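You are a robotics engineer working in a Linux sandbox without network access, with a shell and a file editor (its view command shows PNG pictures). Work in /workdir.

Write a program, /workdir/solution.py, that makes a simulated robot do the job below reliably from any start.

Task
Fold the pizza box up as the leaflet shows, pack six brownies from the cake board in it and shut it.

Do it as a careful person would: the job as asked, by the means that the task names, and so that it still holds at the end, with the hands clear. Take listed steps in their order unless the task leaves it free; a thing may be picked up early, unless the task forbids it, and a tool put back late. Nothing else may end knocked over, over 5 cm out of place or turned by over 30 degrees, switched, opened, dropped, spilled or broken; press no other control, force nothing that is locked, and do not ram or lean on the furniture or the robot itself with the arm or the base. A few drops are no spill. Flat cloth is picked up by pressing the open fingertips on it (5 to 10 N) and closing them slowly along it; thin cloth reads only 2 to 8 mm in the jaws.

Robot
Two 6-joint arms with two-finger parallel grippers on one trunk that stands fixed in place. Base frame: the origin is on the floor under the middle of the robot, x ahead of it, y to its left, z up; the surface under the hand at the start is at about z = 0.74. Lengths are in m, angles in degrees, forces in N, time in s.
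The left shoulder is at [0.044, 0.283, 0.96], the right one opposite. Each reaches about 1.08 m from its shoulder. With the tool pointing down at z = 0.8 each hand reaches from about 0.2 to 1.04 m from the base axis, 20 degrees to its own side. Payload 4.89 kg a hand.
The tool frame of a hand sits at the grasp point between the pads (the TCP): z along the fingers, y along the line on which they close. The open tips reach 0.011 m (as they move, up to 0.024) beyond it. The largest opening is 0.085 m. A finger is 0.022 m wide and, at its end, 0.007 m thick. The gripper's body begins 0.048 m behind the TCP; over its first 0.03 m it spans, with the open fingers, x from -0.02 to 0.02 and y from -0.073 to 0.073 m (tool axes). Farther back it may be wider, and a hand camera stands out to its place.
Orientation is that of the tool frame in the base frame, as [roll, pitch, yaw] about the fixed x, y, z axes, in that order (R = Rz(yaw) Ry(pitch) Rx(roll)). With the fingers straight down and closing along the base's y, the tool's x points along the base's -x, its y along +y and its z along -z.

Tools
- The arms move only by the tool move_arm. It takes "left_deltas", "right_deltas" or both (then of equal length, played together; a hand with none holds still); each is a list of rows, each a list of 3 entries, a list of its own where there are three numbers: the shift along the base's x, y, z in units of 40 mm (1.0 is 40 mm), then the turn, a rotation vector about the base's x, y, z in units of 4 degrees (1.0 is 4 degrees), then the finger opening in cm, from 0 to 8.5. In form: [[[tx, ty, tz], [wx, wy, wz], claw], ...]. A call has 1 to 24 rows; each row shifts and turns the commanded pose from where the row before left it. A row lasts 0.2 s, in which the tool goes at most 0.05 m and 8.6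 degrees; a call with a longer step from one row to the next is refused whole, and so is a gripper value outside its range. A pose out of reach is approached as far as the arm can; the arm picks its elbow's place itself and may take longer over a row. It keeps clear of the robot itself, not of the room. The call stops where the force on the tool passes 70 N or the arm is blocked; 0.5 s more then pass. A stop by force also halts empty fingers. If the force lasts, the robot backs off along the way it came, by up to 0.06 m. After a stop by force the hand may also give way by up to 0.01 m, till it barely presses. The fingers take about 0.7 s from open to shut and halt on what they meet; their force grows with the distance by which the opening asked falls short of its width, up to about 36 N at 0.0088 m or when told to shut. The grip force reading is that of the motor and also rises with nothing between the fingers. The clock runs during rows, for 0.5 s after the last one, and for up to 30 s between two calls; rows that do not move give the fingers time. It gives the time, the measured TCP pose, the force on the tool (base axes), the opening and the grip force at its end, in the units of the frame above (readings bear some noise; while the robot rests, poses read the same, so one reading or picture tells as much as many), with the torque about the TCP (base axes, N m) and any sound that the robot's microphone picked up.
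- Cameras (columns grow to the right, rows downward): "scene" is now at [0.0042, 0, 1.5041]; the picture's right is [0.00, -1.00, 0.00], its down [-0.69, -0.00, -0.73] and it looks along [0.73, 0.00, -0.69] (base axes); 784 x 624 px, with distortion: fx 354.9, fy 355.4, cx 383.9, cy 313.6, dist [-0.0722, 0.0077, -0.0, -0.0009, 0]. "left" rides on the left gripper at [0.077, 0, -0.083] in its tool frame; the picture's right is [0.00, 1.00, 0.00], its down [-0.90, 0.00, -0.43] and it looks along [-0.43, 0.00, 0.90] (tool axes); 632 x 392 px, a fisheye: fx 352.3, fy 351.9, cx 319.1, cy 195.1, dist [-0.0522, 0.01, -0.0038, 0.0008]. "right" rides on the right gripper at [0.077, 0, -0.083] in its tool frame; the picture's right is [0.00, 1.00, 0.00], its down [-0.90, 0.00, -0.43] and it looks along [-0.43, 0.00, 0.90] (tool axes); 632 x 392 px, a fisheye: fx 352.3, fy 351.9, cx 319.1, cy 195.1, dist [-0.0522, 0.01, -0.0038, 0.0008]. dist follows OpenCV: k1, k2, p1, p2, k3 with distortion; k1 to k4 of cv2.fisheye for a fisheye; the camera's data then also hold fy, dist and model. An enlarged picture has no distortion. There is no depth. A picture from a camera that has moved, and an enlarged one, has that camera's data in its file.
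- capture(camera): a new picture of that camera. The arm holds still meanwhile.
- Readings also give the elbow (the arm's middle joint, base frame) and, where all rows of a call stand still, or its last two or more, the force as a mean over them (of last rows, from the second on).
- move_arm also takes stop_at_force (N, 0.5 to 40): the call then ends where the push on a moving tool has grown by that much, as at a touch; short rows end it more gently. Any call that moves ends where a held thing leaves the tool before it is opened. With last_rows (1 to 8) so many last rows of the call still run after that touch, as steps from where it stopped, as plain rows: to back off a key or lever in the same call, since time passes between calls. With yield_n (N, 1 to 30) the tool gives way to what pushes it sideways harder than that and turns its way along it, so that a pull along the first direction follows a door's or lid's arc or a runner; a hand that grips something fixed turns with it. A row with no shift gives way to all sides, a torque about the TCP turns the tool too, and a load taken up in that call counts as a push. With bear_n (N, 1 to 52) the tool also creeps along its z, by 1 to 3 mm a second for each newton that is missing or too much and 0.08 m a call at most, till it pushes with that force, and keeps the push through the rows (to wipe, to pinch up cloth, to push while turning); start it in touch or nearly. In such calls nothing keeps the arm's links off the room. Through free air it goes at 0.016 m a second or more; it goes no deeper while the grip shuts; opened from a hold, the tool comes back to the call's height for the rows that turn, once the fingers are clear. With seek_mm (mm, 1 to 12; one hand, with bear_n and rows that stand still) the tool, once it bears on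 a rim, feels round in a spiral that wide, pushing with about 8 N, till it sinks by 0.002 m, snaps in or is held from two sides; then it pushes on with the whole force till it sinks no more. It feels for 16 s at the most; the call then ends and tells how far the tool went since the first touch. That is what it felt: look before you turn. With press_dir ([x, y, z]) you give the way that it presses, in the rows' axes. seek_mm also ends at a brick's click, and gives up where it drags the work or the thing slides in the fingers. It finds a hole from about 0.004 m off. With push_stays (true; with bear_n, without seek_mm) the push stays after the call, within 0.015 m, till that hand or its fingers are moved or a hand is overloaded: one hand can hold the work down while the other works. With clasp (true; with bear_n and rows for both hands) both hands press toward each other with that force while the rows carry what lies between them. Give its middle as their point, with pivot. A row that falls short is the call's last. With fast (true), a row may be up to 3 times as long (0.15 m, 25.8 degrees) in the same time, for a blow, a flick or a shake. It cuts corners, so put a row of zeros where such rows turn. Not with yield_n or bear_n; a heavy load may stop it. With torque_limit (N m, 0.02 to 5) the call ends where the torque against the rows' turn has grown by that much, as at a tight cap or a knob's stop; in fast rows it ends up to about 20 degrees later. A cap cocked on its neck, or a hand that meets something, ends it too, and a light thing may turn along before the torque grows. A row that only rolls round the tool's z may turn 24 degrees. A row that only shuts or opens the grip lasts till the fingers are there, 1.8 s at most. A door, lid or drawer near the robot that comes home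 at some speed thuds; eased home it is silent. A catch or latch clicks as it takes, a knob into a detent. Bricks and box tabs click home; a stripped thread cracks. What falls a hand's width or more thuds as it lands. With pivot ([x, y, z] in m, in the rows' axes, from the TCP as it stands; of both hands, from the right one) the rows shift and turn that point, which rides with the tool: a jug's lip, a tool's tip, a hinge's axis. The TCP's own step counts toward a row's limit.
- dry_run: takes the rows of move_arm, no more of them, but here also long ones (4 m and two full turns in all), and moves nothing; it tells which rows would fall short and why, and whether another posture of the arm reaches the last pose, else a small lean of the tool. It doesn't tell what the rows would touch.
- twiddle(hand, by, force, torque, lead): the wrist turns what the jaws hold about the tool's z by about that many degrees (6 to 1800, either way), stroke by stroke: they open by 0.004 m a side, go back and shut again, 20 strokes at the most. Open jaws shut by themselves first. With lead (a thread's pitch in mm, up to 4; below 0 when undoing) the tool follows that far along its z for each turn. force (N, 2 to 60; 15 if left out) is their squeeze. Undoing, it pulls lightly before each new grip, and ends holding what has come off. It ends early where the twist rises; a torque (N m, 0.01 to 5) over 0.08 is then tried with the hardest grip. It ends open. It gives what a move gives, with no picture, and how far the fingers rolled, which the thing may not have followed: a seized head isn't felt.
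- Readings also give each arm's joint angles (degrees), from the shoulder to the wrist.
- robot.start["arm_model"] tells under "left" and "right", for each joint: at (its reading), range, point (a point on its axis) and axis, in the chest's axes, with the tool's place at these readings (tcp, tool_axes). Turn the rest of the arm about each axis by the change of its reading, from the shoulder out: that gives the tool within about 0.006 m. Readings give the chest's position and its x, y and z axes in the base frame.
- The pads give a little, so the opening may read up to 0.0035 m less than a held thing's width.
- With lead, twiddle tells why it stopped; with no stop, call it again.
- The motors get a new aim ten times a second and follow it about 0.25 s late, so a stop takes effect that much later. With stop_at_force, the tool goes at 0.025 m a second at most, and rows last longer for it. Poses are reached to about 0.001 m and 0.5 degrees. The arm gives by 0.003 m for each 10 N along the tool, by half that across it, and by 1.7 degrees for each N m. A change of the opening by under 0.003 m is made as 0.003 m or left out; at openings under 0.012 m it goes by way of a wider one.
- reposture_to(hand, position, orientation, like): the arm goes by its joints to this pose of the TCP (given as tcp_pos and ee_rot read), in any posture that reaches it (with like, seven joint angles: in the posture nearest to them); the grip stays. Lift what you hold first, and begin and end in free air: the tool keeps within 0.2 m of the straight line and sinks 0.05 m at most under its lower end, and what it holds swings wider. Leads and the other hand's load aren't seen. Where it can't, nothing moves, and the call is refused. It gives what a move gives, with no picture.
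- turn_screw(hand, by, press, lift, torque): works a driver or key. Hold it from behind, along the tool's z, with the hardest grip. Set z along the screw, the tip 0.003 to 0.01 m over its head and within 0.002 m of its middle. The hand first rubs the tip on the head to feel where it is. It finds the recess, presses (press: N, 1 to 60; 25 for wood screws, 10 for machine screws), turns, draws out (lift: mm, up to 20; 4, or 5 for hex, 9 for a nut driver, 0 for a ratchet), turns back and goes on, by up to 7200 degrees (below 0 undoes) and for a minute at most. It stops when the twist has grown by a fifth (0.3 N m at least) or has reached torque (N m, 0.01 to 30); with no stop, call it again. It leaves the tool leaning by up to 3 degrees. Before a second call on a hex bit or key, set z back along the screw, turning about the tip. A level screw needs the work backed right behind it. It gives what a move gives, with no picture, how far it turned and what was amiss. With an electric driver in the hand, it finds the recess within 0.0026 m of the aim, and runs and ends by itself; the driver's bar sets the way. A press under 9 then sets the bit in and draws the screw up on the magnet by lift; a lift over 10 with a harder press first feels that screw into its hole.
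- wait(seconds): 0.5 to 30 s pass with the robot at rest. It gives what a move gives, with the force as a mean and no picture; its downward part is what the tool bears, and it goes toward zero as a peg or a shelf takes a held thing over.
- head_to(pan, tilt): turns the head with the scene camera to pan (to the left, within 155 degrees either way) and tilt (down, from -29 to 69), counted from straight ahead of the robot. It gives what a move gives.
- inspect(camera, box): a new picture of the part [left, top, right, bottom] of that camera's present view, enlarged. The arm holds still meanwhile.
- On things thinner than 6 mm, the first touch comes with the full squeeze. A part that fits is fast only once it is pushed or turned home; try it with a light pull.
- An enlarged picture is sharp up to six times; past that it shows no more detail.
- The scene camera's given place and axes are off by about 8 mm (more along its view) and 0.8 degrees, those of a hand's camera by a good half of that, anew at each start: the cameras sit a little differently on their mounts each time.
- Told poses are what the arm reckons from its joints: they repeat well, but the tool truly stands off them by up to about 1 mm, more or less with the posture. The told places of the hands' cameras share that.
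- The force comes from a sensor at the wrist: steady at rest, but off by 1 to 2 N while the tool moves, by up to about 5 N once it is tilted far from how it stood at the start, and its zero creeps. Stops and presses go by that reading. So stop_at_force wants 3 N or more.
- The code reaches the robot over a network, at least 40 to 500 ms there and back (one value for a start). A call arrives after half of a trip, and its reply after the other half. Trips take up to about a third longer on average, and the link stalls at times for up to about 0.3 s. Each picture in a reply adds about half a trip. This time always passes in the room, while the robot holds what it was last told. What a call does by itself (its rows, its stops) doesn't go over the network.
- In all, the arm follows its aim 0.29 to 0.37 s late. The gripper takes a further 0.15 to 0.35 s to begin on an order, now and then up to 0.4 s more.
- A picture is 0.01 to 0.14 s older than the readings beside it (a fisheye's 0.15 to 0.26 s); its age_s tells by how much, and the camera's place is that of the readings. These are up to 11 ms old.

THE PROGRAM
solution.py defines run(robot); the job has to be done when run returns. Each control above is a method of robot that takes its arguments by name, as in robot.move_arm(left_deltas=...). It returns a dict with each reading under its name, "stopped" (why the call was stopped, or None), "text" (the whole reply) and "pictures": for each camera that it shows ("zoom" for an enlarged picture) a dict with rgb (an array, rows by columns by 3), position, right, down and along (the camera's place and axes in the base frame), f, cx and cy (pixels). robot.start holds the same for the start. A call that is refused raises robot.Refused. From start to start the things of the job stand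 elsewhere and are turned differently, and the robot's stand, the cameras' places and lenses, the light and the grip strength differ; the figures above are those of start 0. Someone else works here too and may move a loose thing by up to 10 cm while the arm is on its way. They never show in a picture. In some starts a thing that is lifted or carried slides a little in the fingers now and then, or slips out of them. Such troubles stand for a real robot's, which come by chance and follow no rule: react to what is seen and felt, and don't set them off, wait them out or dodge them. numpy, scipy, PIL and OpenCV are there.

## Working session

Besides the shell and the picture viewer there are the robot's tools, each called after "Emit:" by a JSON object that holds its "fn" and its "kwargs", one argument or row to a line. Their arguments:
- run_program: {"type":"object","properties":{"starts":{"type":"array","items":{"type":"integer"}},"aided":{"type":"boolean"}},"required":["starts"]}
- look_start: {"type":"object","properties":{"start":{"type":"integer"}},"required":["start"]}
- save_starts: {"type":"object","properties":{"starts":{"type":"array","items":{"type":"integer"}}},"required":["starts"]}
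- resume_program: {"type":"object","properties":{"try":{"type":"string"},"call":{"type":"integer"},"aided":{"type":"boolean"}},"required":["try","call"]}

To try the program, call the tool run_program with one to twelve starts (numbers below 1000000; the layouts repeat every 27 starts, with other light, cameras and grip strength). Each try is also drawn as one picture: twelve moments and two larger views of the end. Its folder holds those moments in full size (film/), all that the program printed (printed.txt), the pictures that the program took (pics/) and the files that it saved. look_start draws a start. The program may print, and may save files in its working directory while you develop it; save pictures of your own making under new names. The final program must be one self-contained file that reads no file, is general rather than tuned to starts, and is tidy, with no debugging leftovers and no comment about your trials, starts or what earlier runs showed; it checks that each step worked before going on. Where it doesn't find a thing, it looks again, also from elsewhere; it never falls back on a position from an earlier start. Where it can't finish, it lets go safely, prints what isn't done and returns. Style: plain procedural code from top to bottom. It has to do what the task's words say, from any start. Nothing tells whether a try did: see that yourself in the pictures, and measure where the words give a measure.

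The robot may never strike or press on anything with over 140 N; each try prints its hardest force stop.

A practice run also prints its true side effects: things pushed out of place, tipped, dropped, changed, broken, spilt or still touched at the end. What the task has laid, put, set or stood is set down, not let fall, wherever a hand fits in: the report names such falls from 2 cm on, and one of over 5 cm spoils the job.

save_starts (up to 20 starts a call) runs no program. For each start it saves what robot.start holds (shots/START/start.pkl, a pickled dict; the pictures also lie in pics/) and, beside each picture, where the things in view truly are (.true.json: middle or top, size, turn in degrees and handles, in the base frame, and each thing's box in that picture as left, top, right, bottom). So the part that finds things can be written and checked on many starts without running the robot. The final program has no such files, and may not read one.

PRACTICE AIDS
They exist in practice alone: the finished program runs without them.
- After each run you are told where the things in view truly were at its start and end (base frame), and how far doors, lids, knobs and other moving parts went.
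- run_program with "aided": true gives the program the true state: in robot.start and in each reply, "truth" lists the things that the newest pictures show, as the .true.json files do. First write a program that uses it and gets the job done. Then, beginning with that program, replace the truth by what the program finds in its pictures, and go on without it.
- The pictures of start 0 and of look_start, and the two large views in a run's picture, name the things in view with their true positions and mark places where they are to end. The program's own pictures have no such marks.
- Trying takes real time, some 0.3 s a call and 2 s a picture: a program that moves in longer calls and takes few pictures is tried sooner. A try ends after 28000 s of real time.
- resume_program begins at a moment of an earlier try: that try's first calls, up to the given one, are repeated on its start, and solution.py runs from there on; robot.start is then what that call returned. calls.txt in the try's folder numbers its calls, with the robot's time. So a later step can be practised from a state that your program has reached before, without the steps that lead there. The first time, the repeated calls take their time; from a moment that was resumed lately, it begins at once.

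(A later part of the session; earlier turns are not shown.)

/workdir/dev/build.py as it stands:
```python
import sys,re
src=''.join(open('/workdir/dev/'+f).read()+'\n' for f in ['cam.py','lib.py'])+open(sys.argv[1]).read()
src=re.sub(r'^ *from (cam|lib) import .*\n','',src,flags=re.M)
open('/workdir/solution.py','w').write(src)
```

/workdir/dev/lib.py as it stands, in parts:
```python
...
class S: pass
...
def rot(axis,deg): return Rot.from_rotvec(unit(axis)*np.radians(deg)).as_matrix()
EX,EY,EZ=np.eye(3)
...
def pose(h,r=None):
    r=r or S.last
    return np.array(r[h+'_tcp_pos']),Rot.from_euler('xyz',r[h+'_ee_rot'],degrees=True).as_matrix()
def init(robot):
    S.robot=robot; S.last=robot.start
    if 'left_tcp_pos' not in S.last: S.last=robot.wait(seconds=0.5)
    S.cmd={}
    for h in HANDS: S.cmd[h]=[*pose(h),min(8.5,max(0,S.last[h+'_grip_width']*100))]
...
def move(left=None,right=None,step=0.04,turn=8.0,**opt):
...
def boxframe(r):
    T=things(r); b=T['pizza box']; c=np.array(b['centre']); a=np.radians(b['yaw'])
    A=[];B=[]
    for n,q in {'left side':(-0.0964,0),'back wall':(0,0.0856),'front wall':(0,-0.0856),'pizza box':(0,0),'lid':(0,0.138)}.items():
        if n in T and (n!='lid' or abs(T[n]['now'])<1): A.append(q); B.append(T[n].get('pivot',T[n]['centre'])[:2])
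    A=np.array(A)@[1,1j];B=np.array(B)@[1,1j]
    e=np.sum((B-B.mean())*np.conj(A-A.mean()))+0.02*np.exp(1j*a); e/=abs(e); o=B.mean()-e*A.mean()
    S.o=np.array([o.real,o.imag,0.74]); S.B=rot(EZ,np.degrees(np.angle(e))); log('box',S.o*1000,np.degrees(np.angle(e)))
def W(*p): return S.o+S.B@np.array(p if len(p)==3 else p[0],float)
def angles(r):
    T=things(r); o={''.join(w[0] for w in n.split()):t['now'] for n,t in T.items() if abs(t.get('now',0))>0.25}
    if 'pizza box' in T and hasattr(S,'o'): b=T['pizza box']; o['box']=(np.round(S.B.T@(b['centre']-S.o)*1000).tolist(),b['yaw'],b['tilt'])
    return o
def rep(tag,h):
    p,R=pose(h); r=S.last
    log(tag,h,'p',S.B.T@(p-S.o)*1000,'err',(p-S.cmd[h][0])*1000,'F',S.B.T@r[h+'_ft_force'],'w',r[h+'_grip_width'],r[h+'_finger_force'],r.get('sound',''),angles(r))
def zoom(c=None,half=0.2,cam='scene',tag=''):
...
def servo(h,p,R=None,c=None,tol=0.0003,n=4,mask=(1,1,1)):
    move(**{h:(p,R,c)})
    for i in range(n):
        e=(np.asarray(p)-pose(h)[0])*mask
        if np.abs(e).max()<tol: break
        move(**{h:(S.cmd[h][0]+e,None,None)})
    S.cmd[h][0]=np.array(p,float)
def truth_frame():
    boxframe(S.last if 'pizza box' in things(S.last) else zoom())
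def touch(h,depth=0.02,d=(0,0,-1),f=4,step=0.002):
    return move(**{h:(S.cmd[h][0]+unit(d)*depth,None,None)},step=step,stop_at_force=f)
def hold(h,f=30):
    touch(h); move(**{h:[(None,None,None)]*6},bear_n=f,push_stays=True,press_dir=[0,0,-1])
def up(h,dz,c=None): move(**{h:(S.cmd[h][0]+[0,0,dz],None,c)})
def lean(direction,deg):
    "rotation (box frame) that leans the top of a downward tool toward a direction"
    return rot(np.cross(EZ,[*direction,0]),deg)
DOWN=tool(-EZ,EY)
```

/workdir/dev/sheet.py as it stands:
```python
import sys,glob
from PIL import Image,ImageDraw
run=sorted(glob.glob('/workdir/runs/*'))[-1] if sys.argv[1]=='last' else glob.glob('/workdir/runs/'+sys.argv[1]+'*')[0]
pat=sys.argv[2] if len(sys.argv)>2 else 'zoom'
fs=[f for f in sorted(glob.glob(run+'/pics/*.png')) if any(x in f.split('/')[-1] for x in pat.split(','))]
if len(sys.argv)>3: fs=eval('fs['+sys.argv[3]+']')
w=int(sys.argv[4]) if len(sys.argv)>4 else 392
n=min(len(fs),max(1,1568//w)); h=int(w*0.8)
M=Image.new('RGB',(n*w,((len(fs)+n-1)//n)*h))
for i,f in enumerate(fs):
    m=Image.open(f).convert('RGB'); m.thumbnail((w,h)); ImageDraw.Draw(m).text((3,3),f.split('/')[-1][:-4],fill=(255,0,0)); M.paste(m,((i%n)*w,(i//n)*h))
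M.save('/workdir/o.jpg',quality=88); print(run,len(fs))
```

```bash
cd /workdir
cat > dev/e2.py <<'E'
def drag(q,goal,yaw):
    q=np.array(q)
    R=S.B@DOWN
    move(left=(W(q)+[0,0,0.1],R,8.5)); move(left=(W(q)+[0,0,0.025],R,8.5))
    touch('left'); 
    B1=rot(EZ,yaw); p1=np.array([*goal,0])+B1@q
    move(left=[(None,None,None)]*3,bear_n=8); rep('bear','left')
    p1[2]=S.cmd['left'][0][2]
    move(left=(p1,B1@DOWN,None),step=0.008,turn=3,bear_n=8); rep('drag','left')
    up('left',0.1,0); truth_frame()
def side(s,stages,over):
    B=S.B; r0=0.0526
    RW=B@DOWN; RH=B@lean((-0.3*s-0.3,-1),35)@DOWN
    Y=0.04; z=0.0242
    move(left=(W(s*0.165,Y,0.12),RW,0),right=(W(-0.02*s,-0.08,0.12),RH,0))
    move(left=(W(s*0.165,Y,0.035),RW,0),right=(W(-0.02*s,-0.05,0.035),RH,0))
    hold('right'); rep('hold','right'); key='ls' if s<0 else 'rs'
    for top in stages:
        a0=angles(S.last).get(key,0); d=0.0035
        x0=0.0964+0.011+r0*np.cos(np.radians(a0))
        servo('left',W(s*(x0+0.005),Y,0.03)); servo('left',W(s*(x0+0.004),Y,z+max(0,r0*np.sin(np.radians(a0))-0.008)))
        zz=S.cmd['left'][0][2]-0.74-r0*np.sin(np.radians(a0))
        def at(a): a=np.radians(a); return (W(s*(0.0964+0.011+r0*np.cos(a)-d),Y,zz+r0*np.sin(a)),None,0)
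        move(left=at(a0),step=0.001); rep('in','left')
        move(left=[at(a) for a in np.linspace(a0,top,12)[1:]]); rep('top%d'%top,'left')
        move(left=(W(s*0.168,Y,S.cmd['left'][0][2]-0.74),None,0),step=0.005); rep('rel','left')
    h=0.036
    def ov(a): return (W(s*(0.0964+0.011+0.001+h/np.tan(np.radians(a))),Y,z+h),None,0)
    for a in over:
        move(left=ov(a),step=0.003); rep('over%d'%a,'left')
        move(left=ov(40),step=0.006); rep('back','left')
    move(left=(S.cmd['left'][0]+[0,0,0.1],None,0),right=(S.cmd['right'][0]+[0,0,0.1],None,0)); rep('free','left')
def run(robot):
    init(robot); boxframe(robot.start)
    drag((-0.08,0.112,0),(0.74,0.17),-10)
    zoom()
    side(-1,[15,25,45,75,90],[105,120,130,140])
    zoom(); truth_frame()
    side(1,[30,85],[130])
    zoom(); robot.wait(seconds=20); zoom()
E
python3 dev/build.py dev/e2.py
```

```text
(no output)
```

Emit:
{"fn": "run_program", "kwargs": {
  "starts": [6],
  "aided": true
}}

```text
start 6: the program ran to its end; ended at 222 s after 99 calls; force stops 0; side effects: none; picture: runs/011_start6/film.png
truly, at the start (base frame, m): pizza box middle [0.77, 0.167, 0.741], turned -30.0 degrees; brownie middle [0.804, -0.132, 0.76], turned -87.0 degrees; pizza box inside top [0.77, 0.168, 0.742], turned -30.0 degrees; brownie middle [0.644, -0.132, 0.76], turned -86.0 degrees; brownie middle [0.724, -0.21, 0.76], turned -91.0 degrees; brownie middle [0.804, -0.21, 0.76], turned -90.0 degrees; brownie middle [0.724, -0.132, 0.76], turned -90.0 degrees; brownie middle [0.644, -0.21, 0.76], turned -92.0 degrees; folded teal t-shirt middle [0.735, -0.399, 0.771], turned -89.0 degrees; folded teal t-shirt middle [0.745, -0.395, 0.75], turned -91.0 degrees; pizza box left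 side middle [0.663, 0.228, 0.741], turned to 0.0 degrees (shut 90.0, open 0.0); pizza box left back ear middle [0.719, 0.324, 0.741], turned to 0.0 degrees (shut 90.0, open 0.0); pizza box left front ear middle [0.608, 0.13, 0.741], turned to -0.0 degrees (shut 90.0, open 0.0); pizza box back wall middle [0.825, 0.264, 0.741], turned to -0.0 degrees (shut 90.0, open 0.0); cake board middle [0.724, -0.171, 0.745], turned -90.0 degrees; pizza box front wall middle [0.714, 0.07, 0.741], turned to -0.0 degrees (shut 90.0, open 0.0)
truly, at the end (base frame, m): pizza box middle [0.747, 0.179, 0.741], turned -14.0 degrees; brownie middle [0.804, -0.132, 0.76], turned -87.0 degrees; pizza box inside top [0.747, 0.18, 0.743], turned -14.0 degrees; brownie middle [0.644, -0.132, 0.76], turned -86.0 degrees; brownie middle [0.724, -0.21, 0.76], turned -91.0 degrees; brownie middle [0.804, -0.21, 0.76], turned -90.0 degrees; brownie middle [0.724, -0.132, 0.76], turned -90.0 degrees; brownie middle [0.644, -0.21, 0.76], turned -92.0 degrees; pizza box front wall middle [0.719, 0.07, 0.741], turned to 0.0 degrees (shut 90.0, open 0.0); pizza box wall top middle [0.712, 0.042, 0.741], turned to -0.0 degrees (shut 90.0, open 0.0); pizza box right side middle [0.86, 0.149, 0.758], turned to 38.1 degrees (shut 90.0, open 0.0); pizza box left side middle [0.628, 0.209, 0.741], turned to 0.0 degrees (shut 90.0, open 0.0); pizza box left front ear middle [0.6, 0.101, 0.741], turned to 0.0 degrees (shut 90.0, open 0.0); pizza box inner wall middle [0.704, 0.014, 0.741], turned to -0.0 degrees (shut 90.0, open 0.0); pizza box right back ear middle [0.888, 0.257, 0.757], turned to 0.0 degrees (shut 90.0, open 0.0); pizza box right front ear middle [0.832, 0.041, 0.757], turned to 0.0 degrees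 (shut 90.0, open 0.0)
truly, parts that move: pizza box left side turns from 90 (shut) to 0 (open) degrees: 0 at the start, 0 to 12.4 on the way, 0 at the end; pizza box left back ear turns from 90 (shut) to 0 (open) degrees: 0 at the start, 0 to 0 on the way, 0 at the end; pizza box left front ear turns from 90 (shut) to 0 (open) degrees: -0 at the start, -0 to -0 on the way, 0 at the end; pizza box back wall turns from 90 (shut) to 0 (open) degrees: -0 at the start, -0 to -0 on the way, 0 at the end; pizza box front wall turns from 90 (shut) to 0 (open) degrees: -0 at the start, -0 to -0 on the way, 0 at the end; pizza box left lid wing turns from 90 (shut) to 0 (open) degrees: 0 at the start, 0 to 0 on the way, 0 at the end; pizza box lid turns from 90 (shut) to 0 (open) degrees: 0 at the start, 0 to 0 on the way, -0 at the end; pizza box right back ear turns from 90 (shut) to 0 (open) degrees: 0 at the start, 0 to 0 on the way, 0 at the end
```

```bash
cd /workdir; ./s | grep -v "force on the tool ch" | sed 's/err \[[^]]*\]//'
```

```text
/workdir/runs/011_start6 4
box [769.6 166.7 740. ] -29.89794270586132
bear left p [-80.1 111.4  13.2]  F [-2.8 -1.2  8.9] w 0.0856 0.2  {'box': ([0.0, 0.0, 1.0], -30.0, 0)}
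drag left p [-139.2   68.1   13.1]  F [2.7 1.9 7.2] w 0.086 0.8  {'box': ([-25.0, -5.0, 1.0], -14.0, 0)}
box [744.9 175.1 740. ] -14.168064805867788
ZOOM  {} [[0.745, 0.175, 0.741], -14.0, 0]
hold right p [ 19.8 -50.8  23.3]  F [-5.5 -4.9 29.6] w 0.0 15.7  {'box': ([0.0, -0.0, 1.0], -14.0, 0)}
in left p [-158.8   40.2   24.2]  F [-8.3  0.7  2.8] w 0.0 10.4  {'box': ([0.0, -0.0, 1.0], -14.0, 0)}
top15 left p [-156.9   40.8   35.6]  F [-5.6  1.  -2.4] w 0.0 10.6  {'ls': 12.4, 'box': ([1.0, 0.0, 1.0], -14.0, 0)}
rel left p [-167.7   40.6   37.8]  F [ 0.  -0.6 -0.4] w 0.0 16.0  {'box': ([1.0, 0.0, 1.0], -14.0, 0)}
in left p [-157.9   39.9   24.2]  F [-4.8 -1.2  2. ] w 0.0 9.9  {'box': ([1.0, 0.0, 1.0], -14.0, 0)}
top25 left p [-151.5   40.4   46.5]  F [-0.6 -0.2 -0.6] w 0.0 16.2  {'box': ([1.0, 0.0, 1.0], -14.0, 0)}
rel left p [-167.7   40.2   46. ]  F [ 0.5 -0.3  0. ] w 0.0 15.9  {'box': ([1.0, 0.0, 1.0], -14.0, 0)}
in left p [-157.7   40.    24.2]  F [-4.7 -1.3  1. ] w 0.0 10.4  {'box': ([1.0, 0.0, 1.0], -14.0, 0)}
top45 left p [-142.    39.7   61.6]  F [-0.7  0.1 -0.2] w 0.0 16.4  {'box': ([1.0, 0.0, 1.0], -14.0, 0)}
rel left p [-168.    40.2   61.3]  F [ 0.  -0.2  0.1] w 0.0 15.9  {'box': ([1.0, 0.0, 1.0], -14.0, 0)}
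in left p [-157.7   40.3   24.3]  F [-4.7  0.4  1.9] w 0.0 9.9  {'box': ([1.0, 0.0, 1.0], -14.0, 0)}
top75 left p [-117.5   40.5   74.2]  F [-0.6 -0.5 -0.4] w 0.0 16.5  {'box': ([1.0, 0.0, 1.0], -14.0, 0)}
rel left p [-168.5   40.3   74.5]  F [0.1 0.  0.3] w 0.0 15.8  {'box': ([1.0, 0.0, 1.0], -14.0, 0)}
in left p [-157.7   40.2   24.3]  F [-4.6 -0.2  1.7] w 0.0 9.9  {'box': ([1.0, 0.0, 1.0], -14.0, 0)}
top90 left p [-103.7   40.5   77.1]  F [-0.6 -0.1 -0.5] w 0.0 15.3  {'box': ([1.0, 0.0, 1.0], -14.0, 0)}
rel left p [-168.2   40.5   77. ]  F [ 0.4 -0.4  0.1] w 0.0 15.9  {'box': ([1.0, 0.0, 1.0], -14.0, 0)}
over105 left p [-99.   40.4  60.4]  F [-0.6 -0.5 -0.2] w 0.0 16.2  {'box': ([2.0, 0.0, 1.0], -14.0, 0)}
back left p [-151.4   40.    59.8]  F [ 0.3 -0.4 -0.2] w 0.0 16.4  {'box': ([2.0, 0.0, 1.0], -14.0, 0)}
over120 left p [-88.3  40.1  60.1]  F [-0.7 -0.3  0. ] w 0.0 16.3  {'box': ([2.0, 0.0, 1.0], -14.0, 0)}
back left p [-151.4   39.9   60.2]  F [-0.  -0.2  0. ] w 0.0 16.0  {'box': ([2.0, 0.0, 1.0], -14.0, 0)}
over130 left p [-79.7  40.3  60.6]  F [-0.6 -0.6 -0.1] w 0.0 15.9  {'box': ([2.0, 0.0, 1.0], -14.0, 0)}
back left p [-152.9   40.6   60.4]  F [ 0.3 -0.2  0.5] w 0.0 15.7  {'box': ([2.0, 0.0, 1.0], -14.0, 0)}
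over140 left p [-66.9  41.5  60.2]  F [-0.6 -0.1 -0.3] w 0.0 16.9  {'box': ([2.0, 0.0, 1.0], -14.0, 0)}
back left p [-152.1   41.9   60.4]  F [ 0.  -0.5  0.1] w 0.0 16.2  {'box': ([2.0, 0.0, 1.0], -14.0, 0)}
free left p [-152.1   42.   159.2]  F [-0.3 -0.7 -0.4] w 0.0 15.6  {'box': ([1.0, 0.0, 1.0], -15.0, 0)}
ZOOM  {} [[0.746, 0.175, 0.741], -15.0, 0]
box [746.1 174.6 740. ] -14.904896145748921
hold right p [-19.6 -50.2  25.4]  F [-3.8 -6.9 30.4] w 0.0 16.0  {'box': ([0.0, 3.0, 1.0], -15.0, 0)}
in left p [160.   40.5  24.2]  F [8.4 0.5 2.9] w 0.0 9.8  {'box': ([1.0, 4.0, 1.0], -15.0, 0)}
top30 left p [152.6  40.9  50.9]  F [10.5  1.4  1.9] w 0.0 10.6  {'rs': 30.1, 'box': ([-0.0, 4.0, 1.0], -14.0, 0)}
rel left p [168.   40.3  49. ]  F [-0.6 -0.4  0.2] w 0.0 16.1  {'rs': 10.0, 'box': ([-0.0, 4.0, 1.0], -14.0, 0)}
in left p [158.5  39.7  26.8]  F [ 8.2 -0.7  0.6] w 0.0 10.1  {'rs': 11.4, 'box': ([-0.0, 4.0, 1.0], -14.0, 0)}
top85 left p [108.5  39.6  68.6]  F [ 2.5 -1.2 -0.3] w 0.0 9.5  {'rs': 90.1, 'box': ([-0.0, 4.0, 1.0], -14.0, 0)}
rel left p [167.7  39.3  68.9]  F [-0.2 -0.3 -0.1] w 0.0 16.0  {'rs': 44.2, 'box': ([-0.0, 4.0, 1.0], -14.0, 0)}
over130 left p [78.5 37.5 59.4]  F [ 0.3 -0.2  0.2] w 0.0 15.9  {'rs': 44.2, 'box': ([1.0, 5.0, 1.0], -14.0, 0)}
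back left p [150.5  38.2  59.2]  F [-0.4 -0.3  0.2] w 0.0 16.2  {'rs': 38.1, 'box': ([1.0, 5.0, 1.0], -14.0, 0)}
free left p [151.2  38.  159.4]  F [-0.1 -0.4 -0.4] w 0.0 16.3  {'rs': 38.1, 'box': ([-0.0, 4.0, 1.0], -14.0, 0)}
ZOOM  {'right side': 38.1} [[0.747, 0.179, 0.741], -14.0, 0]
ZOOM  {'right side': 38.1} [[0.747, 0.179, 0.741], -14.0, 0]
```

```bash
cd /workdir
cat > dev/e2.py <<'E'
R0=0.0526; TIP=0.0242
def rad(a): return np.radians(a)
def drag(q,goal,yaw):
    q=np.array(q)
    R=S.B@DOWN
    move(left=(W(q)+[0,0,0.1],R,8.5)); move(left=(W(q)+[0,0,0.025],R,8.5))
    touch('left'); 
    B1=rot(EZ,yaw); p1=np.array([*goal,0])+B1@q
    move(left=[(None,None,None)]*3,bear_n=8)
    p1[2]=S.cmd['left'][0][2]
    move(left=(p1,B1@DOWN,None),step=0.008,turn=3,bear_n=8); rep('drag','left')
    up('left',0.1,0); truth_frame()
def side(s,top):
    B=S.B
    RW=B@DOWN; RH=B@lean((-0.3*s-0.3,-1),35)@DOWN
    Y=0.04; z=TIP
    move(left=(W(s*0.165,Y,0.12),RW,0),right=(W(-0.01*s,-0.08,0.12),RH,0))
    move(left=(W(s*0.165,Y,0.035),RW,0),right=(W(-0.01*s,-0.05,0.035),RH,0))
    hold('right'); zoom(W(s*0.1,0,0),0.1); truth_frame()
    servo('left',W(s*0.165,Y,0.03)); servo('left',W(s*0.164,Y,z))
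    def at(a,d=0): return (W(s*(0.0964+0.011+R0*np.cos(rad(a))-d),Y,z+R0*np.sin(rad(a))),None,0)
    move(left=at(0,0.002),step=0.001); rep('in','left')
    move(left=[at(0,0.002)]*5+[at(a,0.002) for a in np.linspace(0,55,20)[1:]],bear_n=10,press_dir=(-s*B[:,0]).tolist()); rep('lift','left')
    zz=min(0.042,pose('left')[0][2]-0.74-TIP)
    def ov(a,rho): return (W(s*(0.0964+0.011+rho*np.cos(rad(a))+0.001*np.sin(rad(a))),Y,z+0.001+rho*np.sin(rad(a))-0.001*np.cos(rad(a))),None,0)
    move(left=ov(90,0.042),step=0.004); rep('90','left')
    a0=90
    for a1 in top:
        move(left=[ov(a,0.042) for a in np.arange(a0,a1+1,5)[1:]]); rep('over%d'%a1,'left'); a0=a1
    move(left=[ov(a,0.042) for a in np.arange(a1,59,-15)[1:]]); rep('back','left')
    move(left=(S.cmd['left'][0]+[0,0,0.1],None,0),right=(S.cmd['right'][0]+[0,0,0.1],None,0)); rep('free','left')
def ear(s,e,top):
    # s: side (X sign), e: end (Y sign)
    truth_frame(); B=S.B; h=np.array([s*0.0964,e*0.0827,0]); rho=0.045; z=0.03+TIP
    def at(a,off=0.0125):
        a=rad(a); d=np.array([-s*np.sin(a),e*np.cos(a),0]); n=np.array([s*np.cos(a),e*np.sin(a),0])
        return (W(h+rho*d+off*n+[0,0,z]),None,0)
    p=at(-25)[0]
    move(left=(p+[0,0,0.07],B@DOWN,0)); move(left=(p,None,0))
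    a0=-25
    for a1 in top:
        move(left=[at(a) for a in np.linspace(a0,a1,int((a1-a0)/8)+2)[1:]]); rep('ear%d'%a1,'left'); a0=a1
    move(left=[at(a1-20),at(a1-40)]); up('left',0.07); rep('free','left')
def run(robot):
    init(robot); boxframe(robot.start)
    drag((-0.08,0.112,0),(0.735,0.19),-10)
    side(-1,[130,150,160,165,170])
    zoom(); truth_frame()
    side(1,[150,170])
    zoom(); truth_frame()
    RH=S.B@lean((-0.3,-1),35)@DOWN
    move(right=(W(0,-0.04,0.12),RH,0)); move(right=(W(0,-0.03,0.035),RH,0)); hold('right')
    zoom(W(-0.1,0.1,0.02),0.08)
    ear(-1,1,[45,90,135,160,170])
    zoom(); ear(1,1,[90,170]); zoom()
E
python3 dev/build.py dev/e2.py; sed -i 's/^cd \/workdir; python3 dev\/sheet.py last "$@"; cat \(.*\)$/cd \/workdir; python3 dev\/sheet.py last "$@"; cat \1 | grep -v "force on the tool ch" | sed "s,err \\[[^]]*\\],,"/' s; cat s
```

```text
#!/bin/bash
cd /workdir; python3 dev/sheet.py last "$@"; cat $(ls -d runs/* | tail -1)/log.txt | grep -v "force on the tool ch" | sed "s,err \[[^]]*\],,"
```

Emit:
{"fn": "run_program", "kwargs": {
  "starts": [6],
  "aided": true
}}

```text
start 6: the program ran to its end; ended at 131 s after 74 calls; force stops 0; side effects: bake box is still touched; picture: runs/012_start6/film.png
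truly, at the start (base frame, m): pizza box middle [0.77, 0.167, 0.741], turned -30.0 degrees; brownie middle [0.804, -0.132, 0.76], turned -87.0 degrees; pizza box inside top [0.77, 0.168, 0.742], turned -30.0 degrees; brownie middle [0.644, -0.132, 0.76], turned -86.0 degrees; brownie middle [0.724, -0.21, 0.76], turned -91.0 degrees; brownie middle [0.804, -0.21, 0.76], turned -90.0 degrees; brownie middle [0.724, -0.132, 0.76], turned -90.0 degrees; brownie middle [0.644, -0.21, 0.76], turned -92.0 degrees; folded teal t-shirt middle [0.735, -0.399, 0.771], turned -89.0 degrees; folded teal t-shirt middle [0.745, -0.395, 0.75], turned -91.0 degrees; pizza box left side middle [0.663, 0.228, 0.741], turned to 0.0 degrees (shut 90.0, open 0.0); pizza box left back ear middle [0.719, 0.324, 0.741], turned to 0.0 degrees (shut 90.0, open 0.0); pizza box left front ear middle [0.608, 0.13, 0.741], turned to -0.0 degrees (shut 90.0, open 0.0); pizza box back wall middle [0.825, 0.264, 0.741], turned to -0.0 degrees (shut 90.0, open 0.0); cake board middle [0.724, -0.171, 0.745], turned -90.0 degrees; pizza box front wall middle [0.714, 0.07, 0.741], turned to -0.0 degrees (shut 90.0, open 0.0)
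truly, at the end (base frame, m): pizza box middle [0.746, 0.195, 0.741], turned -13.0 degrees; brownie middle [0.804, -0.132, 0.76], turned -87.0 degrees; pizza box inside top [0.747, 0.196, 0.742], turned -13.0 degrees; brownie middle [0.644, -0.132, 0.76], turned -86.0 degrees; brownie middle [0.724, -0.21, 0.76], turned -91.0 degrees; brownie middle [0.804, -0.21, 0.76], turned -90.0 degrees; brownie middle [0.724, -0.132, 0.76], turned -90.0 degrees; brownie middle [0.644, -0.21, 0.76], turned -92.0 degrees; pizza box front wall middle [0.72, 0.086, 0.741], turned to 0.0 degrees (shut 90.0, open 0.0); pizza box wall top middle [0.714, 0.058, 0.741], turned to -0.0 degrees (shut 90.0, open 0.0); pizza box left side middle [0.627, 0.223, 0.743], turned to 3.4 degrees (shut 90.0, open 0.0); pizza box right side middle [0.865, 0.167, 0.744], turned to 5.8 degrees (shut 90.0, open 0.0); pizza box inner wall middle [0.707, 0.03, 0.741], turned to -0.0 degrees (shut 90.0, open 0.0); pizza box back wall middle [0.772, 0.304, 0.741], turned to 0.0 degrees (shut 90.0, open 0.0); pizza box right back ear middle [0.891, 0.275, 0.744], turned to 0.0 degrees (shut 90.0, open 0.0); pizza box left front ear middle [0.601, 0.114, 0.743], turned to 0.0 degrees (shut 90.0, open 0.0)
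truly, parts that move: pizza box left side turns from 90 (shut) to 0 (open) degrees: 0 at the start, 0 to 3.4 on the way, 3.4 at the end; pizza box left back ear turns from 90 (shut) to 0 (open) degrees: 0 at the start, 0 to 0 on the way, 0 at the end; pizza box left front ear turns from 90 (shut) to 0 (open) degrees: -0 at the start, -0 to -0 on the way, 0 at the end; pizza box back wall turns from 90 (shut) to 0 (open) degrees: -0 at the start, -0 to -0 on the way, 0 at the end; pizza box front wall turns from 90 (shut) to 0 (open) degrees: -0 at the start, -0 to -0 on the way, 0 at the end; pizza box left lid wing turns from 90 (shut) to 0 (open) degrees: 0 at the start, 0 to 0 on the way, 0 at the end; pizza box lid turns from 90 (shut) to 0 (open) degrees: 0 at the start, 0 to 0 on the way, -0 at the end; pizza box right back ear turns from 90 (shut) to 0 (open) degrees: 0 at the start, 0 to 0 on the way, 0 at the end
```

```bash
cd /workdir; ./s
```

```text
/workdir/runs/012_start6 7
box [769.6 166.7 740. ] -29.89794270586132
drag left p [-153.5   82.2   13.1]  F [3.5 0.7 7.6] w 0.086 0.8  {'box': ([-36.0, 7.0, 1.0], -13.0, 0)}
box [742.  190.6 740. ] -12.955424781644
ZOOM  {} [[0.742, 0.191, 0.741], -13.0, 0]
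box [742. 191. 740.] -12.879855531700416
in left p [-158.9   40.2   24.1]  F [-4.3 -0.3  2.1] w 0.0 9.8  {'box': ([-0.0, 0.0, 1.0], -13.0, 0)}
lift left p [-113.3   40.6   67.4]  F [-1.2 -0.3 -0.1] w 0.0 16.0  {'ls': 3.4, 'box': ([2.0, 0.0, 1.0], -13.0, 0)}
90 left p [-108.9   39.7   67. ]  F [-0.9 -0.2 -0.4] w 0.0 16.3  {'ls': 3.4, 'box': ([2.0, 0.0, 1.0], -13.0, 0)}
over130 left p [-81.3  39.7  58.1]  F [-0.5 -0.5  0.2] w 0.0 16.1  {'ls': 3.4, 'box': ([2.0, 0.0, 1.0], -13.0, 0)}
over150 left p [-71.5  40.   47.1]  F [-0.6 -0.  -0.3] w 0.0 16.1  {'ls': 3.4, 'box': ([2.0, 0.0, 1.0], -13.0, 0)}
over160 left p [-68.5  39.8  40.5]  F [-0.4 -0.3  0.2] w 0.0 16.1  {'ls': 3.4, 'box': ([2.0, 0.0, 1.0], -13.0, 0)}
over165 left p [-67.1  40.4  36.9]  F [-0.4 -0.5  0.1] w 0.0 16.7  {'ls': 3.4, 'box': ([2.0, 0.0, 1.0], -13.0, 0)}
over170 left p [-66.3  39.6  33.6]  F [-0.6 -0.2  0.5] w 0.0 16.1  {'ls': 3.4, 'box': ([2.0, 0.0, 1.0], -13.0, 0)}
back left p [-126.6   40.2   63.2]  F [ 0.6 -0.5  0.2] w 0.0 16.1  {'ls': 3.4, 'box': ([2.0, 0.0, 1.0], -13.0, 0)}
free left p [-126.1   39.8  162.1]  F [-0.5 -0.6 -0.3] w 0.0 16.2  {'ls': 3.4, 'box': ([2.0, -1.0, 1.0], -13.0, 0)}
ZOOM  {'left side': 3.4} [[0.744, 0.19, 0.741], -13.0, 0]
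box [743.8 190.4 740. ] -13.202940179745331
ZOOM  {'left side': 3.4} [[0.745, 0.193, 0.741], -13.0, 0]
box [745.4 193.2 740. ] -13.061659492948996
in left p [159.6  40.   24.7]  F [ 5.2 -0.7 -0.2] w 0.0 10.5  {'rs': 0.4, 'ls': 3.4, 'box': ([-1.0, 1.0, 1.0], -13.0, 0)}
lift left p [120.1  40.1  66.8]  F [-0.  -0.4 -0.5] w 0.0 16.0  {'rs': 5.8, 'ls': 3.4, 'box': ([-1.0, 1.0, 1.0], -13.0, 0)}
90 left p [108.5  40.6  67. ]  F [ 0.1 -0.3  0.2] w 0.0 16.0  {'rs': 5.8, 'ls': 3.4, 'box': ([-1.0, 1.0, 1.0], -13.0, 0)}
over150 left p [71.2 40.3 47.3]  F [ 0.3 -0.3  0. ] w 0.0 16.3  {'rs': 5.8, 'ls': 3.4, 'box': ([-1.0, 1.0, 1.0], -13.0, 0)}
over170 left p [66.2 40.  33.1]  F [-0.3 -0.5  0.4] w 0.0 15.9  {'rs': 5.8, 'ls': 3.4, 'box': ([-1.0, 1.0, 1.0], -13.0, 0)}
back left p [125.4  40.4  62.8]  F [-0.4 -0.2  0.2] w 0.0 16.0  {'rs': 5.8, 'ls': 3.4, 'box': ([-1.0, 1.0, 1.0], -13.0, 0)}
free left p [125.7  40.5 161.6]  F [-0.5  0.1 -0.5] w 0.0 15.8  {'rs': 5.8, 'ls': 3.4, 'box': ([-1.0, 1.0, 1.0], -13.0, 0)}
ZOOM  {'right side': 5.8, 'left side': 3.4} [[0.745, 0.194, 0.741], -13.0, 0]
box [744.8 193.8 740. ] -13.13334639650851
ZOOM  {'left side': 3.4, 'right side': 5.8} [[0.746, 0.195, 0.741], -13.0, 0]
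box [745.7 194.8 740. ] -13.119762008967054
ear45 left p [-74.5 124.   53.9]  F [-0.8  0.1 -0.2] w 0.0 16.1  {'ls': 3.4, 'rs': 5.8, 'box': ([0.0, 0.0, 1.0], -13.0, 0)}
ear90 left p [-52.   95.1  54.1]  F [-0.3 -0.2 -0.1] w 0.0 15.9  {'ls': 3.4, 'rs': 5.8, 'box': ([0.0, 0.0, 1.0], -13.0, 0)}
ear135 left p [-56.6  60.2  54. ]  F [-0.2  0.1  0.1] w 0.0 15.7  {'ls': 3.4, 'rs': 5.8, 'box': ([0.0, 0.0, 1.0], -13.0, 0)}
ear160 left p [-70.3  44.7  54. ]  F [-0.5  0.1 -0.2] w 0.0 16.2  {'ls': 3.4, 'rs': 5.8, 'box': ([0.0, 0.0, 1.0], -13.0, 0)}
ear170 left p [-76.7  41.   54.3]  F [ 0.5 -0.3 -0.1] w 0.0 16.3  {'ls': 3.4, 'rs': 5.8, 'box': ([0.0, 0.0, 1.0], -13.0, 0)}
free left p [-54.8  63.4 124.1]  F [-0.3  0.1 -0.3] w 0.0 16.1  {'ls': 3.4, 'rs': 5.8, 'box': ([0.0, 0.0, 1.0], -13.0, 0)}
ZOOM  {'left side': 3.4, 'right side': 5.8} [[0.746, 0.195, 0.741], -13.0, 0]
box [746.  194.7 740. ] -13.226829610393938
ear90 left p [50.9 95.6 54. ]  F [0.1 0.  0.2] w 0.0 15.9  {'ls': 3.4, 'rs': 5.8, 'box': ([-0.0, 0.0, 1.0], -13.0, 0)}
ear170 left p [76.3 41.2 54.3]  F [-0.4 -0.3  0. ] w 0.0 16.3  {'rs': 5.8, 'ls': 3.4, 'box': ([-0.0, 0.0, 1.0], -13.0, 0)}
free left p [ 53.3  63.5 124. ]  F [-0.3 -0.1 -0.6] w 0.0 15.7  {'ls': 3.4, 'rs': 5.8, 'box': ([-0.0, 0.0, 1.0], -13.0, 0)}
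ZOOM  {'left side': 3.4, 'right side': 5.8} [[0.746, 0.195, 0.741], -13.0, 0]
```

```bash
cd /workdir
python3 - <<'E'
s=open('dev/e2.py').read()
a=s.index("    servo('left',W(s*0.165,Y,0.03))"); b=s.index("    def ov(a,rho)")
s=s[:a]+"""    out=s*B[:,0]
    pry('left',W(s*0.0964,Y,0),out,R0,0.011)
"""+s[b:]
s=s.replace("def side(s,top):","""def push(h,d): return -np.dot(S.last[h+'_ft_force'],d)
def seat(h,hinge,out,r,half,f=10):
    p=hinge+out*(r+half+0.005)+EZ*TIP
    servo(h,p+EZ*0.005); zero=push(h,-out); servo(h,p-out*0.001)
    move(**{h:(p-out*0.008,None,None)},step=0.0012)
    for i in range(4):
        F=push(h,-out)-zero
        if abs(F-f)<2: break
        move(**{h:(S.cmd[h][0]-out*np.clip((f-F)/3500,-0.002,0.002),None,None)},step=0.001)
    rep('seated',h)
    return zero
def arc(h,out,r,a0,a1,ease=0,n=12):
    p=S.cmd[h][0]
    move(**{h:[(p+out*(r*(np.cos(rad(a))-np.cos(rad(a0)))+ease*(a-a0)/(a1-a0))+EZ*r*(np.sin(rad(a))-np.sin(rad(a0))),None,None) for a in np.linspace(a0,a1,n+1)[1:]]})
def pry(h,hinge,out,r,half):
    for i in range(4):
        zero=seat(h,hinge,out,r,half)
        arc(h,out,r,0,27); rep('A',h); F=push(h,-out)-zero
        p=hinge+out*(r+half+0.006); p[2]=S.cmd[h][0][2]
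        move(**{h:(p,None,None)},step=0.005); rep('rel',h)
        if F>2: break
    zero=seat(h,hinge,out,r,half)
    arc(h,out,r,8,60,0.002,16); rep('B',h)
def side(s,top):""")
open('dev/e2.py','w').write(s)
E
python3 dev/build.py dev/e2.py
```

```text
(no output)
```

Emit:
{"fn": "run_program", "kwargs": {
  "starts": [6],
  "aided": true
}}

```text
start 6: the program ran to its end; ended at 180 s after 107 calls; force stops 1, the hardest at 70 N; side effects: bake box is still touched; picture: runs/013_start6/film.png
truly, at the start (base frame, m): pizza box middle [0.77, 0.167, 0.741], turned -30.0 degrees; brownie middle [0.804, -0.132, 0.76], turned -87.0 degrees; pizza box inside top [0.77, 0.168, 0.742], turned -30.0 degrees; brownie middle [0.644, -0.132, 0.76], turned -86.0 degrees; brownie middle [0.724, -0.21, 0.76], turned -91.0 degrees; brownie middle [0.804, -0.21, 0.76], turned -90.0 degrees; brownie middle [0.724, -0.132, 0.76], turned -90.0 degrees; brownie middle [0.644, -0.21, 0.76], turned -92.0 degrees; folded teal t-shirt middle [0.735, -0.399, 0.771], turned -89.0 degrees; folded teal t-shirt middle [0.745, -0.395, 0.75], turned -91.0 degrees; pizza box left side middle [0.663, 0.228, 0.741], turned to 0.0 degrees (shut 90.0, open 0.0); pizza box left back ear middle [0.719, 0.324, 0.741], turned to 0.0 degrees (shut 90.0, open 0.0); pizza box left front ear middle [0.608, 0.13, 0.741], turned to -0.0 degrees (shut 90.0, open 0.0); pizza box back wall middle [0.825, 0.264, 0.741], turned to -0.0 degrees (shut 90.0, open 0.0); cake board middle [0.724, -0.171, 0.745], turned -90.0 degrees; pizza box front wall middle [0.714, 0.07, 0.741], turned to -0.0 degrees (shut 90.0, open 0.0)
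truly, at the end (base frame, m): pizza box middle [0.749, 0.183, 0.741], turned -20.0 degrees; brownie middle [0.804, -0.132, 0.76], turned -87.0 degrees; pizza box inside top [0.749, 0.185, 0.742], turned -20.0 degrees; brownie middle [0.644, -0.132, 0.76], turned -86.0 degrees; brownie middle [0.724, -0.21, 0.76], turned -91.0 degrees; brownie middle [0.804, -0.21, 0.76], turned -90.0 degrees; brownie middle [0.724, -0.132, 0.76], turned -90.0 degrees; brownie middle [0.644, -0.21, 0.76], turned -92.0 degrees; pizza box front wall middle [0.71, 0.078, 0.741], turned to 0.5 degrees (shut 90.0, open 0.0); pizza box left side middle [0.658, 0.217, 0.768], turned to 89.0 degrees (shut 90.0, open 0.0); pizza box right side middle [0.842, 0.149, 0.767], turned to 83.4 degrees (shut 90.0, open 0.0); pizza box right back ear middle [0.888, 0.249, 0.766], turned to -18.0 degrees (shut 90.0, open 0.0); pizza box wall top middle [0.7, 0.051, 0.742], turned to -0.0 degrees (shut 90.0, open 0.0); pizza box back wall middle [0.788, 0.289, 0.741], turned to 0.0 degrees (shut 90.0, open 0.0); pizza box left front ear middle [0.605, 0.123, 0.767], turned to -36.8 degrees (shut 90.0, open 0.0); pizza box right front ear middle [0.821, 0.043, 0.765], turned to -34.6 degrees (shut 90.0, open 0.0)
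truly, parts that move: pizza box left side turns from 90 (shut) to 0 (open) degrees: 0 at the start, 0 to 161.9 on the way, 89 at the end; pizza box left back ear turns from 90 (shut) to 0 (open) degrees: 0 at the start, -77.7 to 0 on the way, -20.6 at the end; pizza box left front ear turns from 90 (shut) to 0 (open) degrees: -0 at the start, -76.7 to -0 on the way, -36.8 at the end; pizza box back wall turns from 90 (shut) to 0 (open) degrees: -0 at the start, -0 to 0.1 on the way, 0 at the end; pizza box front wall turns from 90 (shut) to 0 (open) degrees: -0 at the start, -0 to 0.8 on the way, 0.5 at the end; pizza box left lid wing turns from 90 (shut) to 0 (open) degrees: 0 at the start, 0 to 0.2 on the way, 0.2 at the end; pizza box lid turns from 90 (shut) to 0 (open) degrees: 0 at the start, 0 to 0 on the way, 0 at the end; pizza box right back ear turns from 90 (shut) to 0 (open) degrees: 0 at the start, -55.7 to 0 on the way, -18 at the end
```

```bash
cd /workdir; ./s | sed "s/w 0.0 [0-9.]*//"
```

```text
/workdir/runs/013_start6 7
box [769.6 166.7 740. ] -29.89794270586132
drag left p [-153.8   82.2   13. ]  F [3.4 1.1 7.8] w 0.086 0.8  {'box': ([-36.0, 6.0, 1.0], -13.0, 0)}
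box [742.  190.6 740. ] -12.955424781644
ZOOM  {} [[0.742, 0.191, 0.741], -13.0, 0]
box [741.7 190.6 740. ] -13.029917928206627
seated left p [-158.7   40.    24.1]  F [-8.5  1.3  3.6]   {'box': ([0.0, 0.0, 1.0], -13.0, 0)}
A left p [-150.8   39.7   47.6]  F [-0.5  0.1 -0.8]   {'box': ([1.0, 1.0, 1.0], -13.0, 0)}
rel left p [-165.6   39.5   47.5]  F [-0.2 -0.6  0.2]   {'box': ([1.0, 1.0, 1.0], -13.0, 0)}
seated left p [-157.9   39.7   24.3]  F [-8.2  1.   3.9]   {'box': ([1.0, 1.0, 1.0], -13.0, 0)}
A left p [-152.3   39.9   46.8]  F [-10.2   1.8   0.4]   {'ls': 25.6, 'box': ([2.0, 1.0, 1.0], -13.0, 0)}
rel left p [-166.6   39.    47.7]  F [0.4 0.1 0. ]   {'ls': 6.9, 'box': ([2.0, 1.0, 1.0], -13.0, 0)}
seated left p [-156.7   39.6   24.1]  F [-8.6  1.   3.1]   {'ls': 6.9, 'box': ([2.0, 1.0, 1.0], -13.0, 0)}
B left p [-132.1   39.9   63. ]  F [-5.8 -0.4  2.1]   {'ls': 59.6, 'box': ([2.0, 1.0, 1.0], -13.0, 0)}
90 left p [-108.8   40.2   67.2]  F [-2.8  0.9  0.3]   {'ls': 86.8, 'box': ([2.0, 1.0, 1.0], -13.0, 0)}
over130 left p [-80.9  40.   59. ]  F [-1.9 -0.2  2.8]   {'ls': 126.7, 'box': ([2.0, 1.0, 1.0], -13.0, 0)}
over150 left p [-71.8  40.1  49.9]  F [-5.8 -0.1  8.2]   {'ls': 144.1, 'lbe': -15.0, 'lfe': -15.0, 'box': ([2.0, 1.0, 1.0], -13.0, 0)}
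over160 left p [-69.4  39.8  46. ]  F [-8.3 -0.2 13.5]   {'ls': 150.7, 'lbe': -34.1, 'lfe': -34.2, 'box': ([2.0, 1.0, 1.0], -13.0, 0)}
over165 left p [-66.7  40.   40.8]  F [-2.9 -0.9  8.5]   {'ls': 159.0, 'lbe': -66.5, 'lfe': -66.5, 'box': ([2.0, 1.0, 1.0], -14.0, 0)}
over170 left p [-65.8  39.9  38.7]  F [-5.6 -0.3 13.3]   {'ls': 161.9, 'lbe': -77.7, 'lfe': -76.7, 'box': ([2.0, 1.0, 1.0], -14.0, 0)}
back left p [-126.1   40.1   63.1]  F [ 0.1 -0.6  0.1]   {'ls': 89.1, 'lbe': -37.2, 'lfe': -37.0, 'box': ([2.0, 1.0, 1.0], -14.0, 0)}
free left p [-125.1   40.5  162. ]  F [-0.1 -0.6 -0.3]   {'ls': 89.1, 'lbe': -37.2, 'lfe': -37.0, 'box': ([1.0, -0.0, 1.0], -14.0, 0)}
ZOOM  {'left side': 89.1, 'left back ear': -37.2, 'left front ear': -37.0} [[0.743, 0.19, 0.741], -14.0, 0]
box [743.4 190.  740. ] -13.92552061357477
ZOOM  {'left side': 89.0, 'left front ear': -37.0} [[0.745, 0.193, 0.741], -14.0, 0]
box [745.  192.7 740. ] -13.743488783258005
seated left p [159.3  40.4  24.5]  F [ 8.3 -0.6  0.1]   {'ls': 89.0, 'lfe': -37.0, 'box': ([-0.0, 0.0, 1.0], -14.0, 0)}
A left p [153.1  41.   48.7]  F [8.2 1.8 0. ]   {'rs': 27.5, 'ls': 89.0, 'lfe': -37.0, 'box': ([-0.0, 0.0, 1.0], -13.0, 0)}
rel left p [166.6  39.6  47.6]  F [-0.7 -0.3  0.1]   {'rs': 8.6, 'ls': 89.0, 'lfe': -37.0, 'box': ([-0.0, 0.0, 1.0], -13.0, 0)}
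seated left p [157.8  40.4  25.3]  F [ 8.4 -1.2  0.6]   {'rs': 9.6, 'ls': 89.0, 'lfe': -37.0, 'box': ([-0.0, 1.0, 1.0], -13.0, 0)}
B left p [132.8  40.3  62.8]  F [ 4.  -0.9  0.3]   {'rs': 60.9, 'ls': 89.0, 'lfe': -37.0, 'box': ([-0.0, 1.0, 1.0], -13.0, 0)}
90 left p [109.3  40.5  67. ]  F [2.6 1.2 0.3]   {'rs': 88.5, 'ls': 89.0, 'lfe': -36.9, 'box': ([-0.0, 1.0, 1.0], -13.0, 0)}
over150 left p [73.3 40.1 50.5]  F [ 6.3 -1.4  7.8]   {'rs': 144.1, 'rbe': -14.9, 'ls': 89.0, 'rfe': -15.0, 'lfe': -36.9, 'box': ([-0.0, 1.0, 1.0], -13.0, 0)}
over170 left p [68.5 40.3 42.4]  F [ 3.1 -1.4 17.1]   {'rs': 156.8, 'rbe': -55.7, 'ls': 89.0, 'rfe': -55.8, 'lfe': -36.9, 'box': ([-0.0, 1.0, 1.0], -13.0, 0)}
back left p [125.3  40.   62.6]  F [-0.5 -0.3  0.3]   {'rs': 83.3, 'rbe': -35.0, 'ls': 89.0, 'lfe': -36.9, 'rfe': -35.0, 'box': ([-0.0, 1.0, 1.0], -13.0, 0)}
free left p [126.6  40.5 162.1]  F [-0.3 -0.7 -0.3]   {'ls': 89.0, 'lfe': -36.9, 'rs': 83.3, 'rbe': -35.0, 'rfe': -35.0, 'box': ([-1.0, 0.0, 1.0], -13.0, 0)}
ZOOM  {'left side': 89.0, 'left front ear': -36.9, 'right side': 83.3, 'right back ear': -35.0, 'right front ear': -35.0} [[0.744, 0.193, 0.741], -13.0, 0]
box [743.8 193.4 740. ] -13.202940179745331
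ZOOM  {'left side': 89.0, 'right side': 83.2, 'left front ear': -36.9, 'right front ear': -35.0} [[0.745, 0.194, 0.741], -13.0, 0]
box [745.  194.5 740. ] -13.259072189878086
ear45 left p [-73.6 125.2  56.5]  F [-3.2  3.1  8.4]   {'ls': 138.2, 'fw': 0.5, 'rs': 83.3, 'lfe': -36.5, 'box': ([0.0, -0.0, 1.0], -13.0, 0)}
ear90 left p [-51.   98.   58.5]  F [-1.9  5.7 12.7]   {'lbe': -5.8, 'ls': 141.9, 'fw': 0.5, 'rs': 83.1, 'lfe': -36.4, 'rfe': -35.0, 'box': ([5.0, -2.0, 1.0], -16.0, 0)}
ear135 left p [-54.9  61.   54.3]  F [1.5 1.9 3.8]   {'lbe': -30.9, 'ls': 147.4, 'fw': 0.5, 'rs': 83.1, 'lfe': -36.6, 'rfe': -35.0, 'box': ([5.0, -2.0, 1.0], -16.0, 0)}
ear160 left p [-69.8  45.   53.9]  F [-0.7  0.4  0.8]   {'ls': 138.4, 'lbe': -20.5, 'fw': 0.5, 'rs': 83.1, 'lfe': -36.6, 'rfe': -35.0, 'box': ([5.0, -2.0, 1.0], -16.0, 0)}
ear170 left p [-76.3  40.9  53.5]  F [-0.   0.6  1.2]   {'ls': 132.1, 'lbe': -20.4, 'fw': 0.5, 'rs': 83.1, 'lfe': -36.6, 'rfe': -35.0, 'box': ([5.0, -2.0, 1.0], -16.0, 0)}
free left p [-54.4  63.9 123.6]  F [-0.1 -0.3 -0.7]   {'fw': 0.5, 'ls': 89.4, 'rs': 83.1, 'lbe': -20.6, 'lfe': -36.8, 'rfe': -35.0, 'box': ([5.0, -2.0, 1.0], -16.0, 0)}
ZOOM  {'left side': 89.2, 'right side': 83.1, 'left back ear': -20.6, 'left front ear': -36.8, 'right front ear': -35.0} [[0.749, 0.191, 0.741], -16.0, 0]
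box [749.4 191.  740. ] -15.920649289576472
  stopped: stopped in row 14 (right hand): the force on the tool passed its limit
ear90 left p [ 62.7 120.   61.6]  F [-1.2 -2.7  4. ]   {'rs': 136.2, 'fw': 0.8, 'ls': 89.1, 'rfe': -34.9, 'box': ([1.0, -2.0, 1.0], -18.0, 0)}
ear170 left p [76.3 42.5 53.1]  F [-0.2 -0.1 -0.3]   {'rs': 83.4, 'rbe': -18.0, 'fw': 0.5, 'ls': 89.0, 'lfe': -36.8, 'rfe': -34.6, 'box': ([2.0, -8.0, 1.0], -20.0, 0)}
free left p [ 54.   65.7 122.5]  F [-0.1 -0.   0. ]   {'fw': 0.5, 'ls': 89.0, 'rs': 83.4, 'rbe': -18.0, 'lfe': -36.8, 'rfe': -34.6, 'box': ([2.0, -8.0, 1.0], -20.0, 0)}
ZOOM  {'left side': 89.0, 'right side': 83.4, 'right back ear': -18.0, 'left front ear': -36.8, 'right front ear': -34.6} [[0.749, 0.183, 0.741], -20.0, 0]
```

```bash
cd /workdir
python3 - <<'E'
s=open('dev/e2.py').read()
s=s[:s.index("def ear(")]+'''def ear(s,e,top,h='left'):
    # s: side (X sign), e: end (Y sign)
    truth_frame(); B=S.B; o=np.array([s*0.0964,e*0.0827,0]); rho=0.04; z=0.007+TIP
    def at(a):
        a=rad(a); d=np.array([-s*np.sin(a),e*np.cos(a),0]); n=np.array([s*np.cos(a),e*np.sin(a),0])
        off=0.001+0.011*abs(n[0])+0.007*abs(n[1])
        return (W(o+rho*d+off*n+[0,0,z]),None,0)
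    p=W(s*0.135,e*0.122,z)
    move(**{h:(p+[0,0,0.07],B@DOWN,0)}); move(**{h:(p,None,0)})
    a0=-20
    for a1 in top:
        move(**{h:[at(a) for a in np.linspace(a0,a1,int((a1-a0)/8)+2)[1:]]}); rep('ear%d'%a1,h); a0=a1
    move(**{h:[at(a1-20),at(a1-40)]}); up(h,0.07); rep('free',h)
def run(robot):
    init(robot); boxframe(robot.start)
    drag((-0.08,0.112,0),(0.735,0.19),-10)
    side(-1,[145])
    zoom(); truth_frame()
    side(1,[145])
    zoom(); truth_frame()
    RH=S.B@lean((-0.3,-1),35)@DOWN
    move(right=(W(0,-0.04,0.12),RH,0)); move(right=(W(0,-0.04,0.035),RH,0)); hold('right')
    zoom(W(-0.1,0.1,0.02),0.08)
    ear(-1,1,[0,20,45,90,135,160,170])
    zoom(); ear(1,1,[90,170]); zoom()
'''
open('dev/e2.py','w').write(s)
E
python3 dev/build.py dev/e2.py
```

```text
(no output)
```

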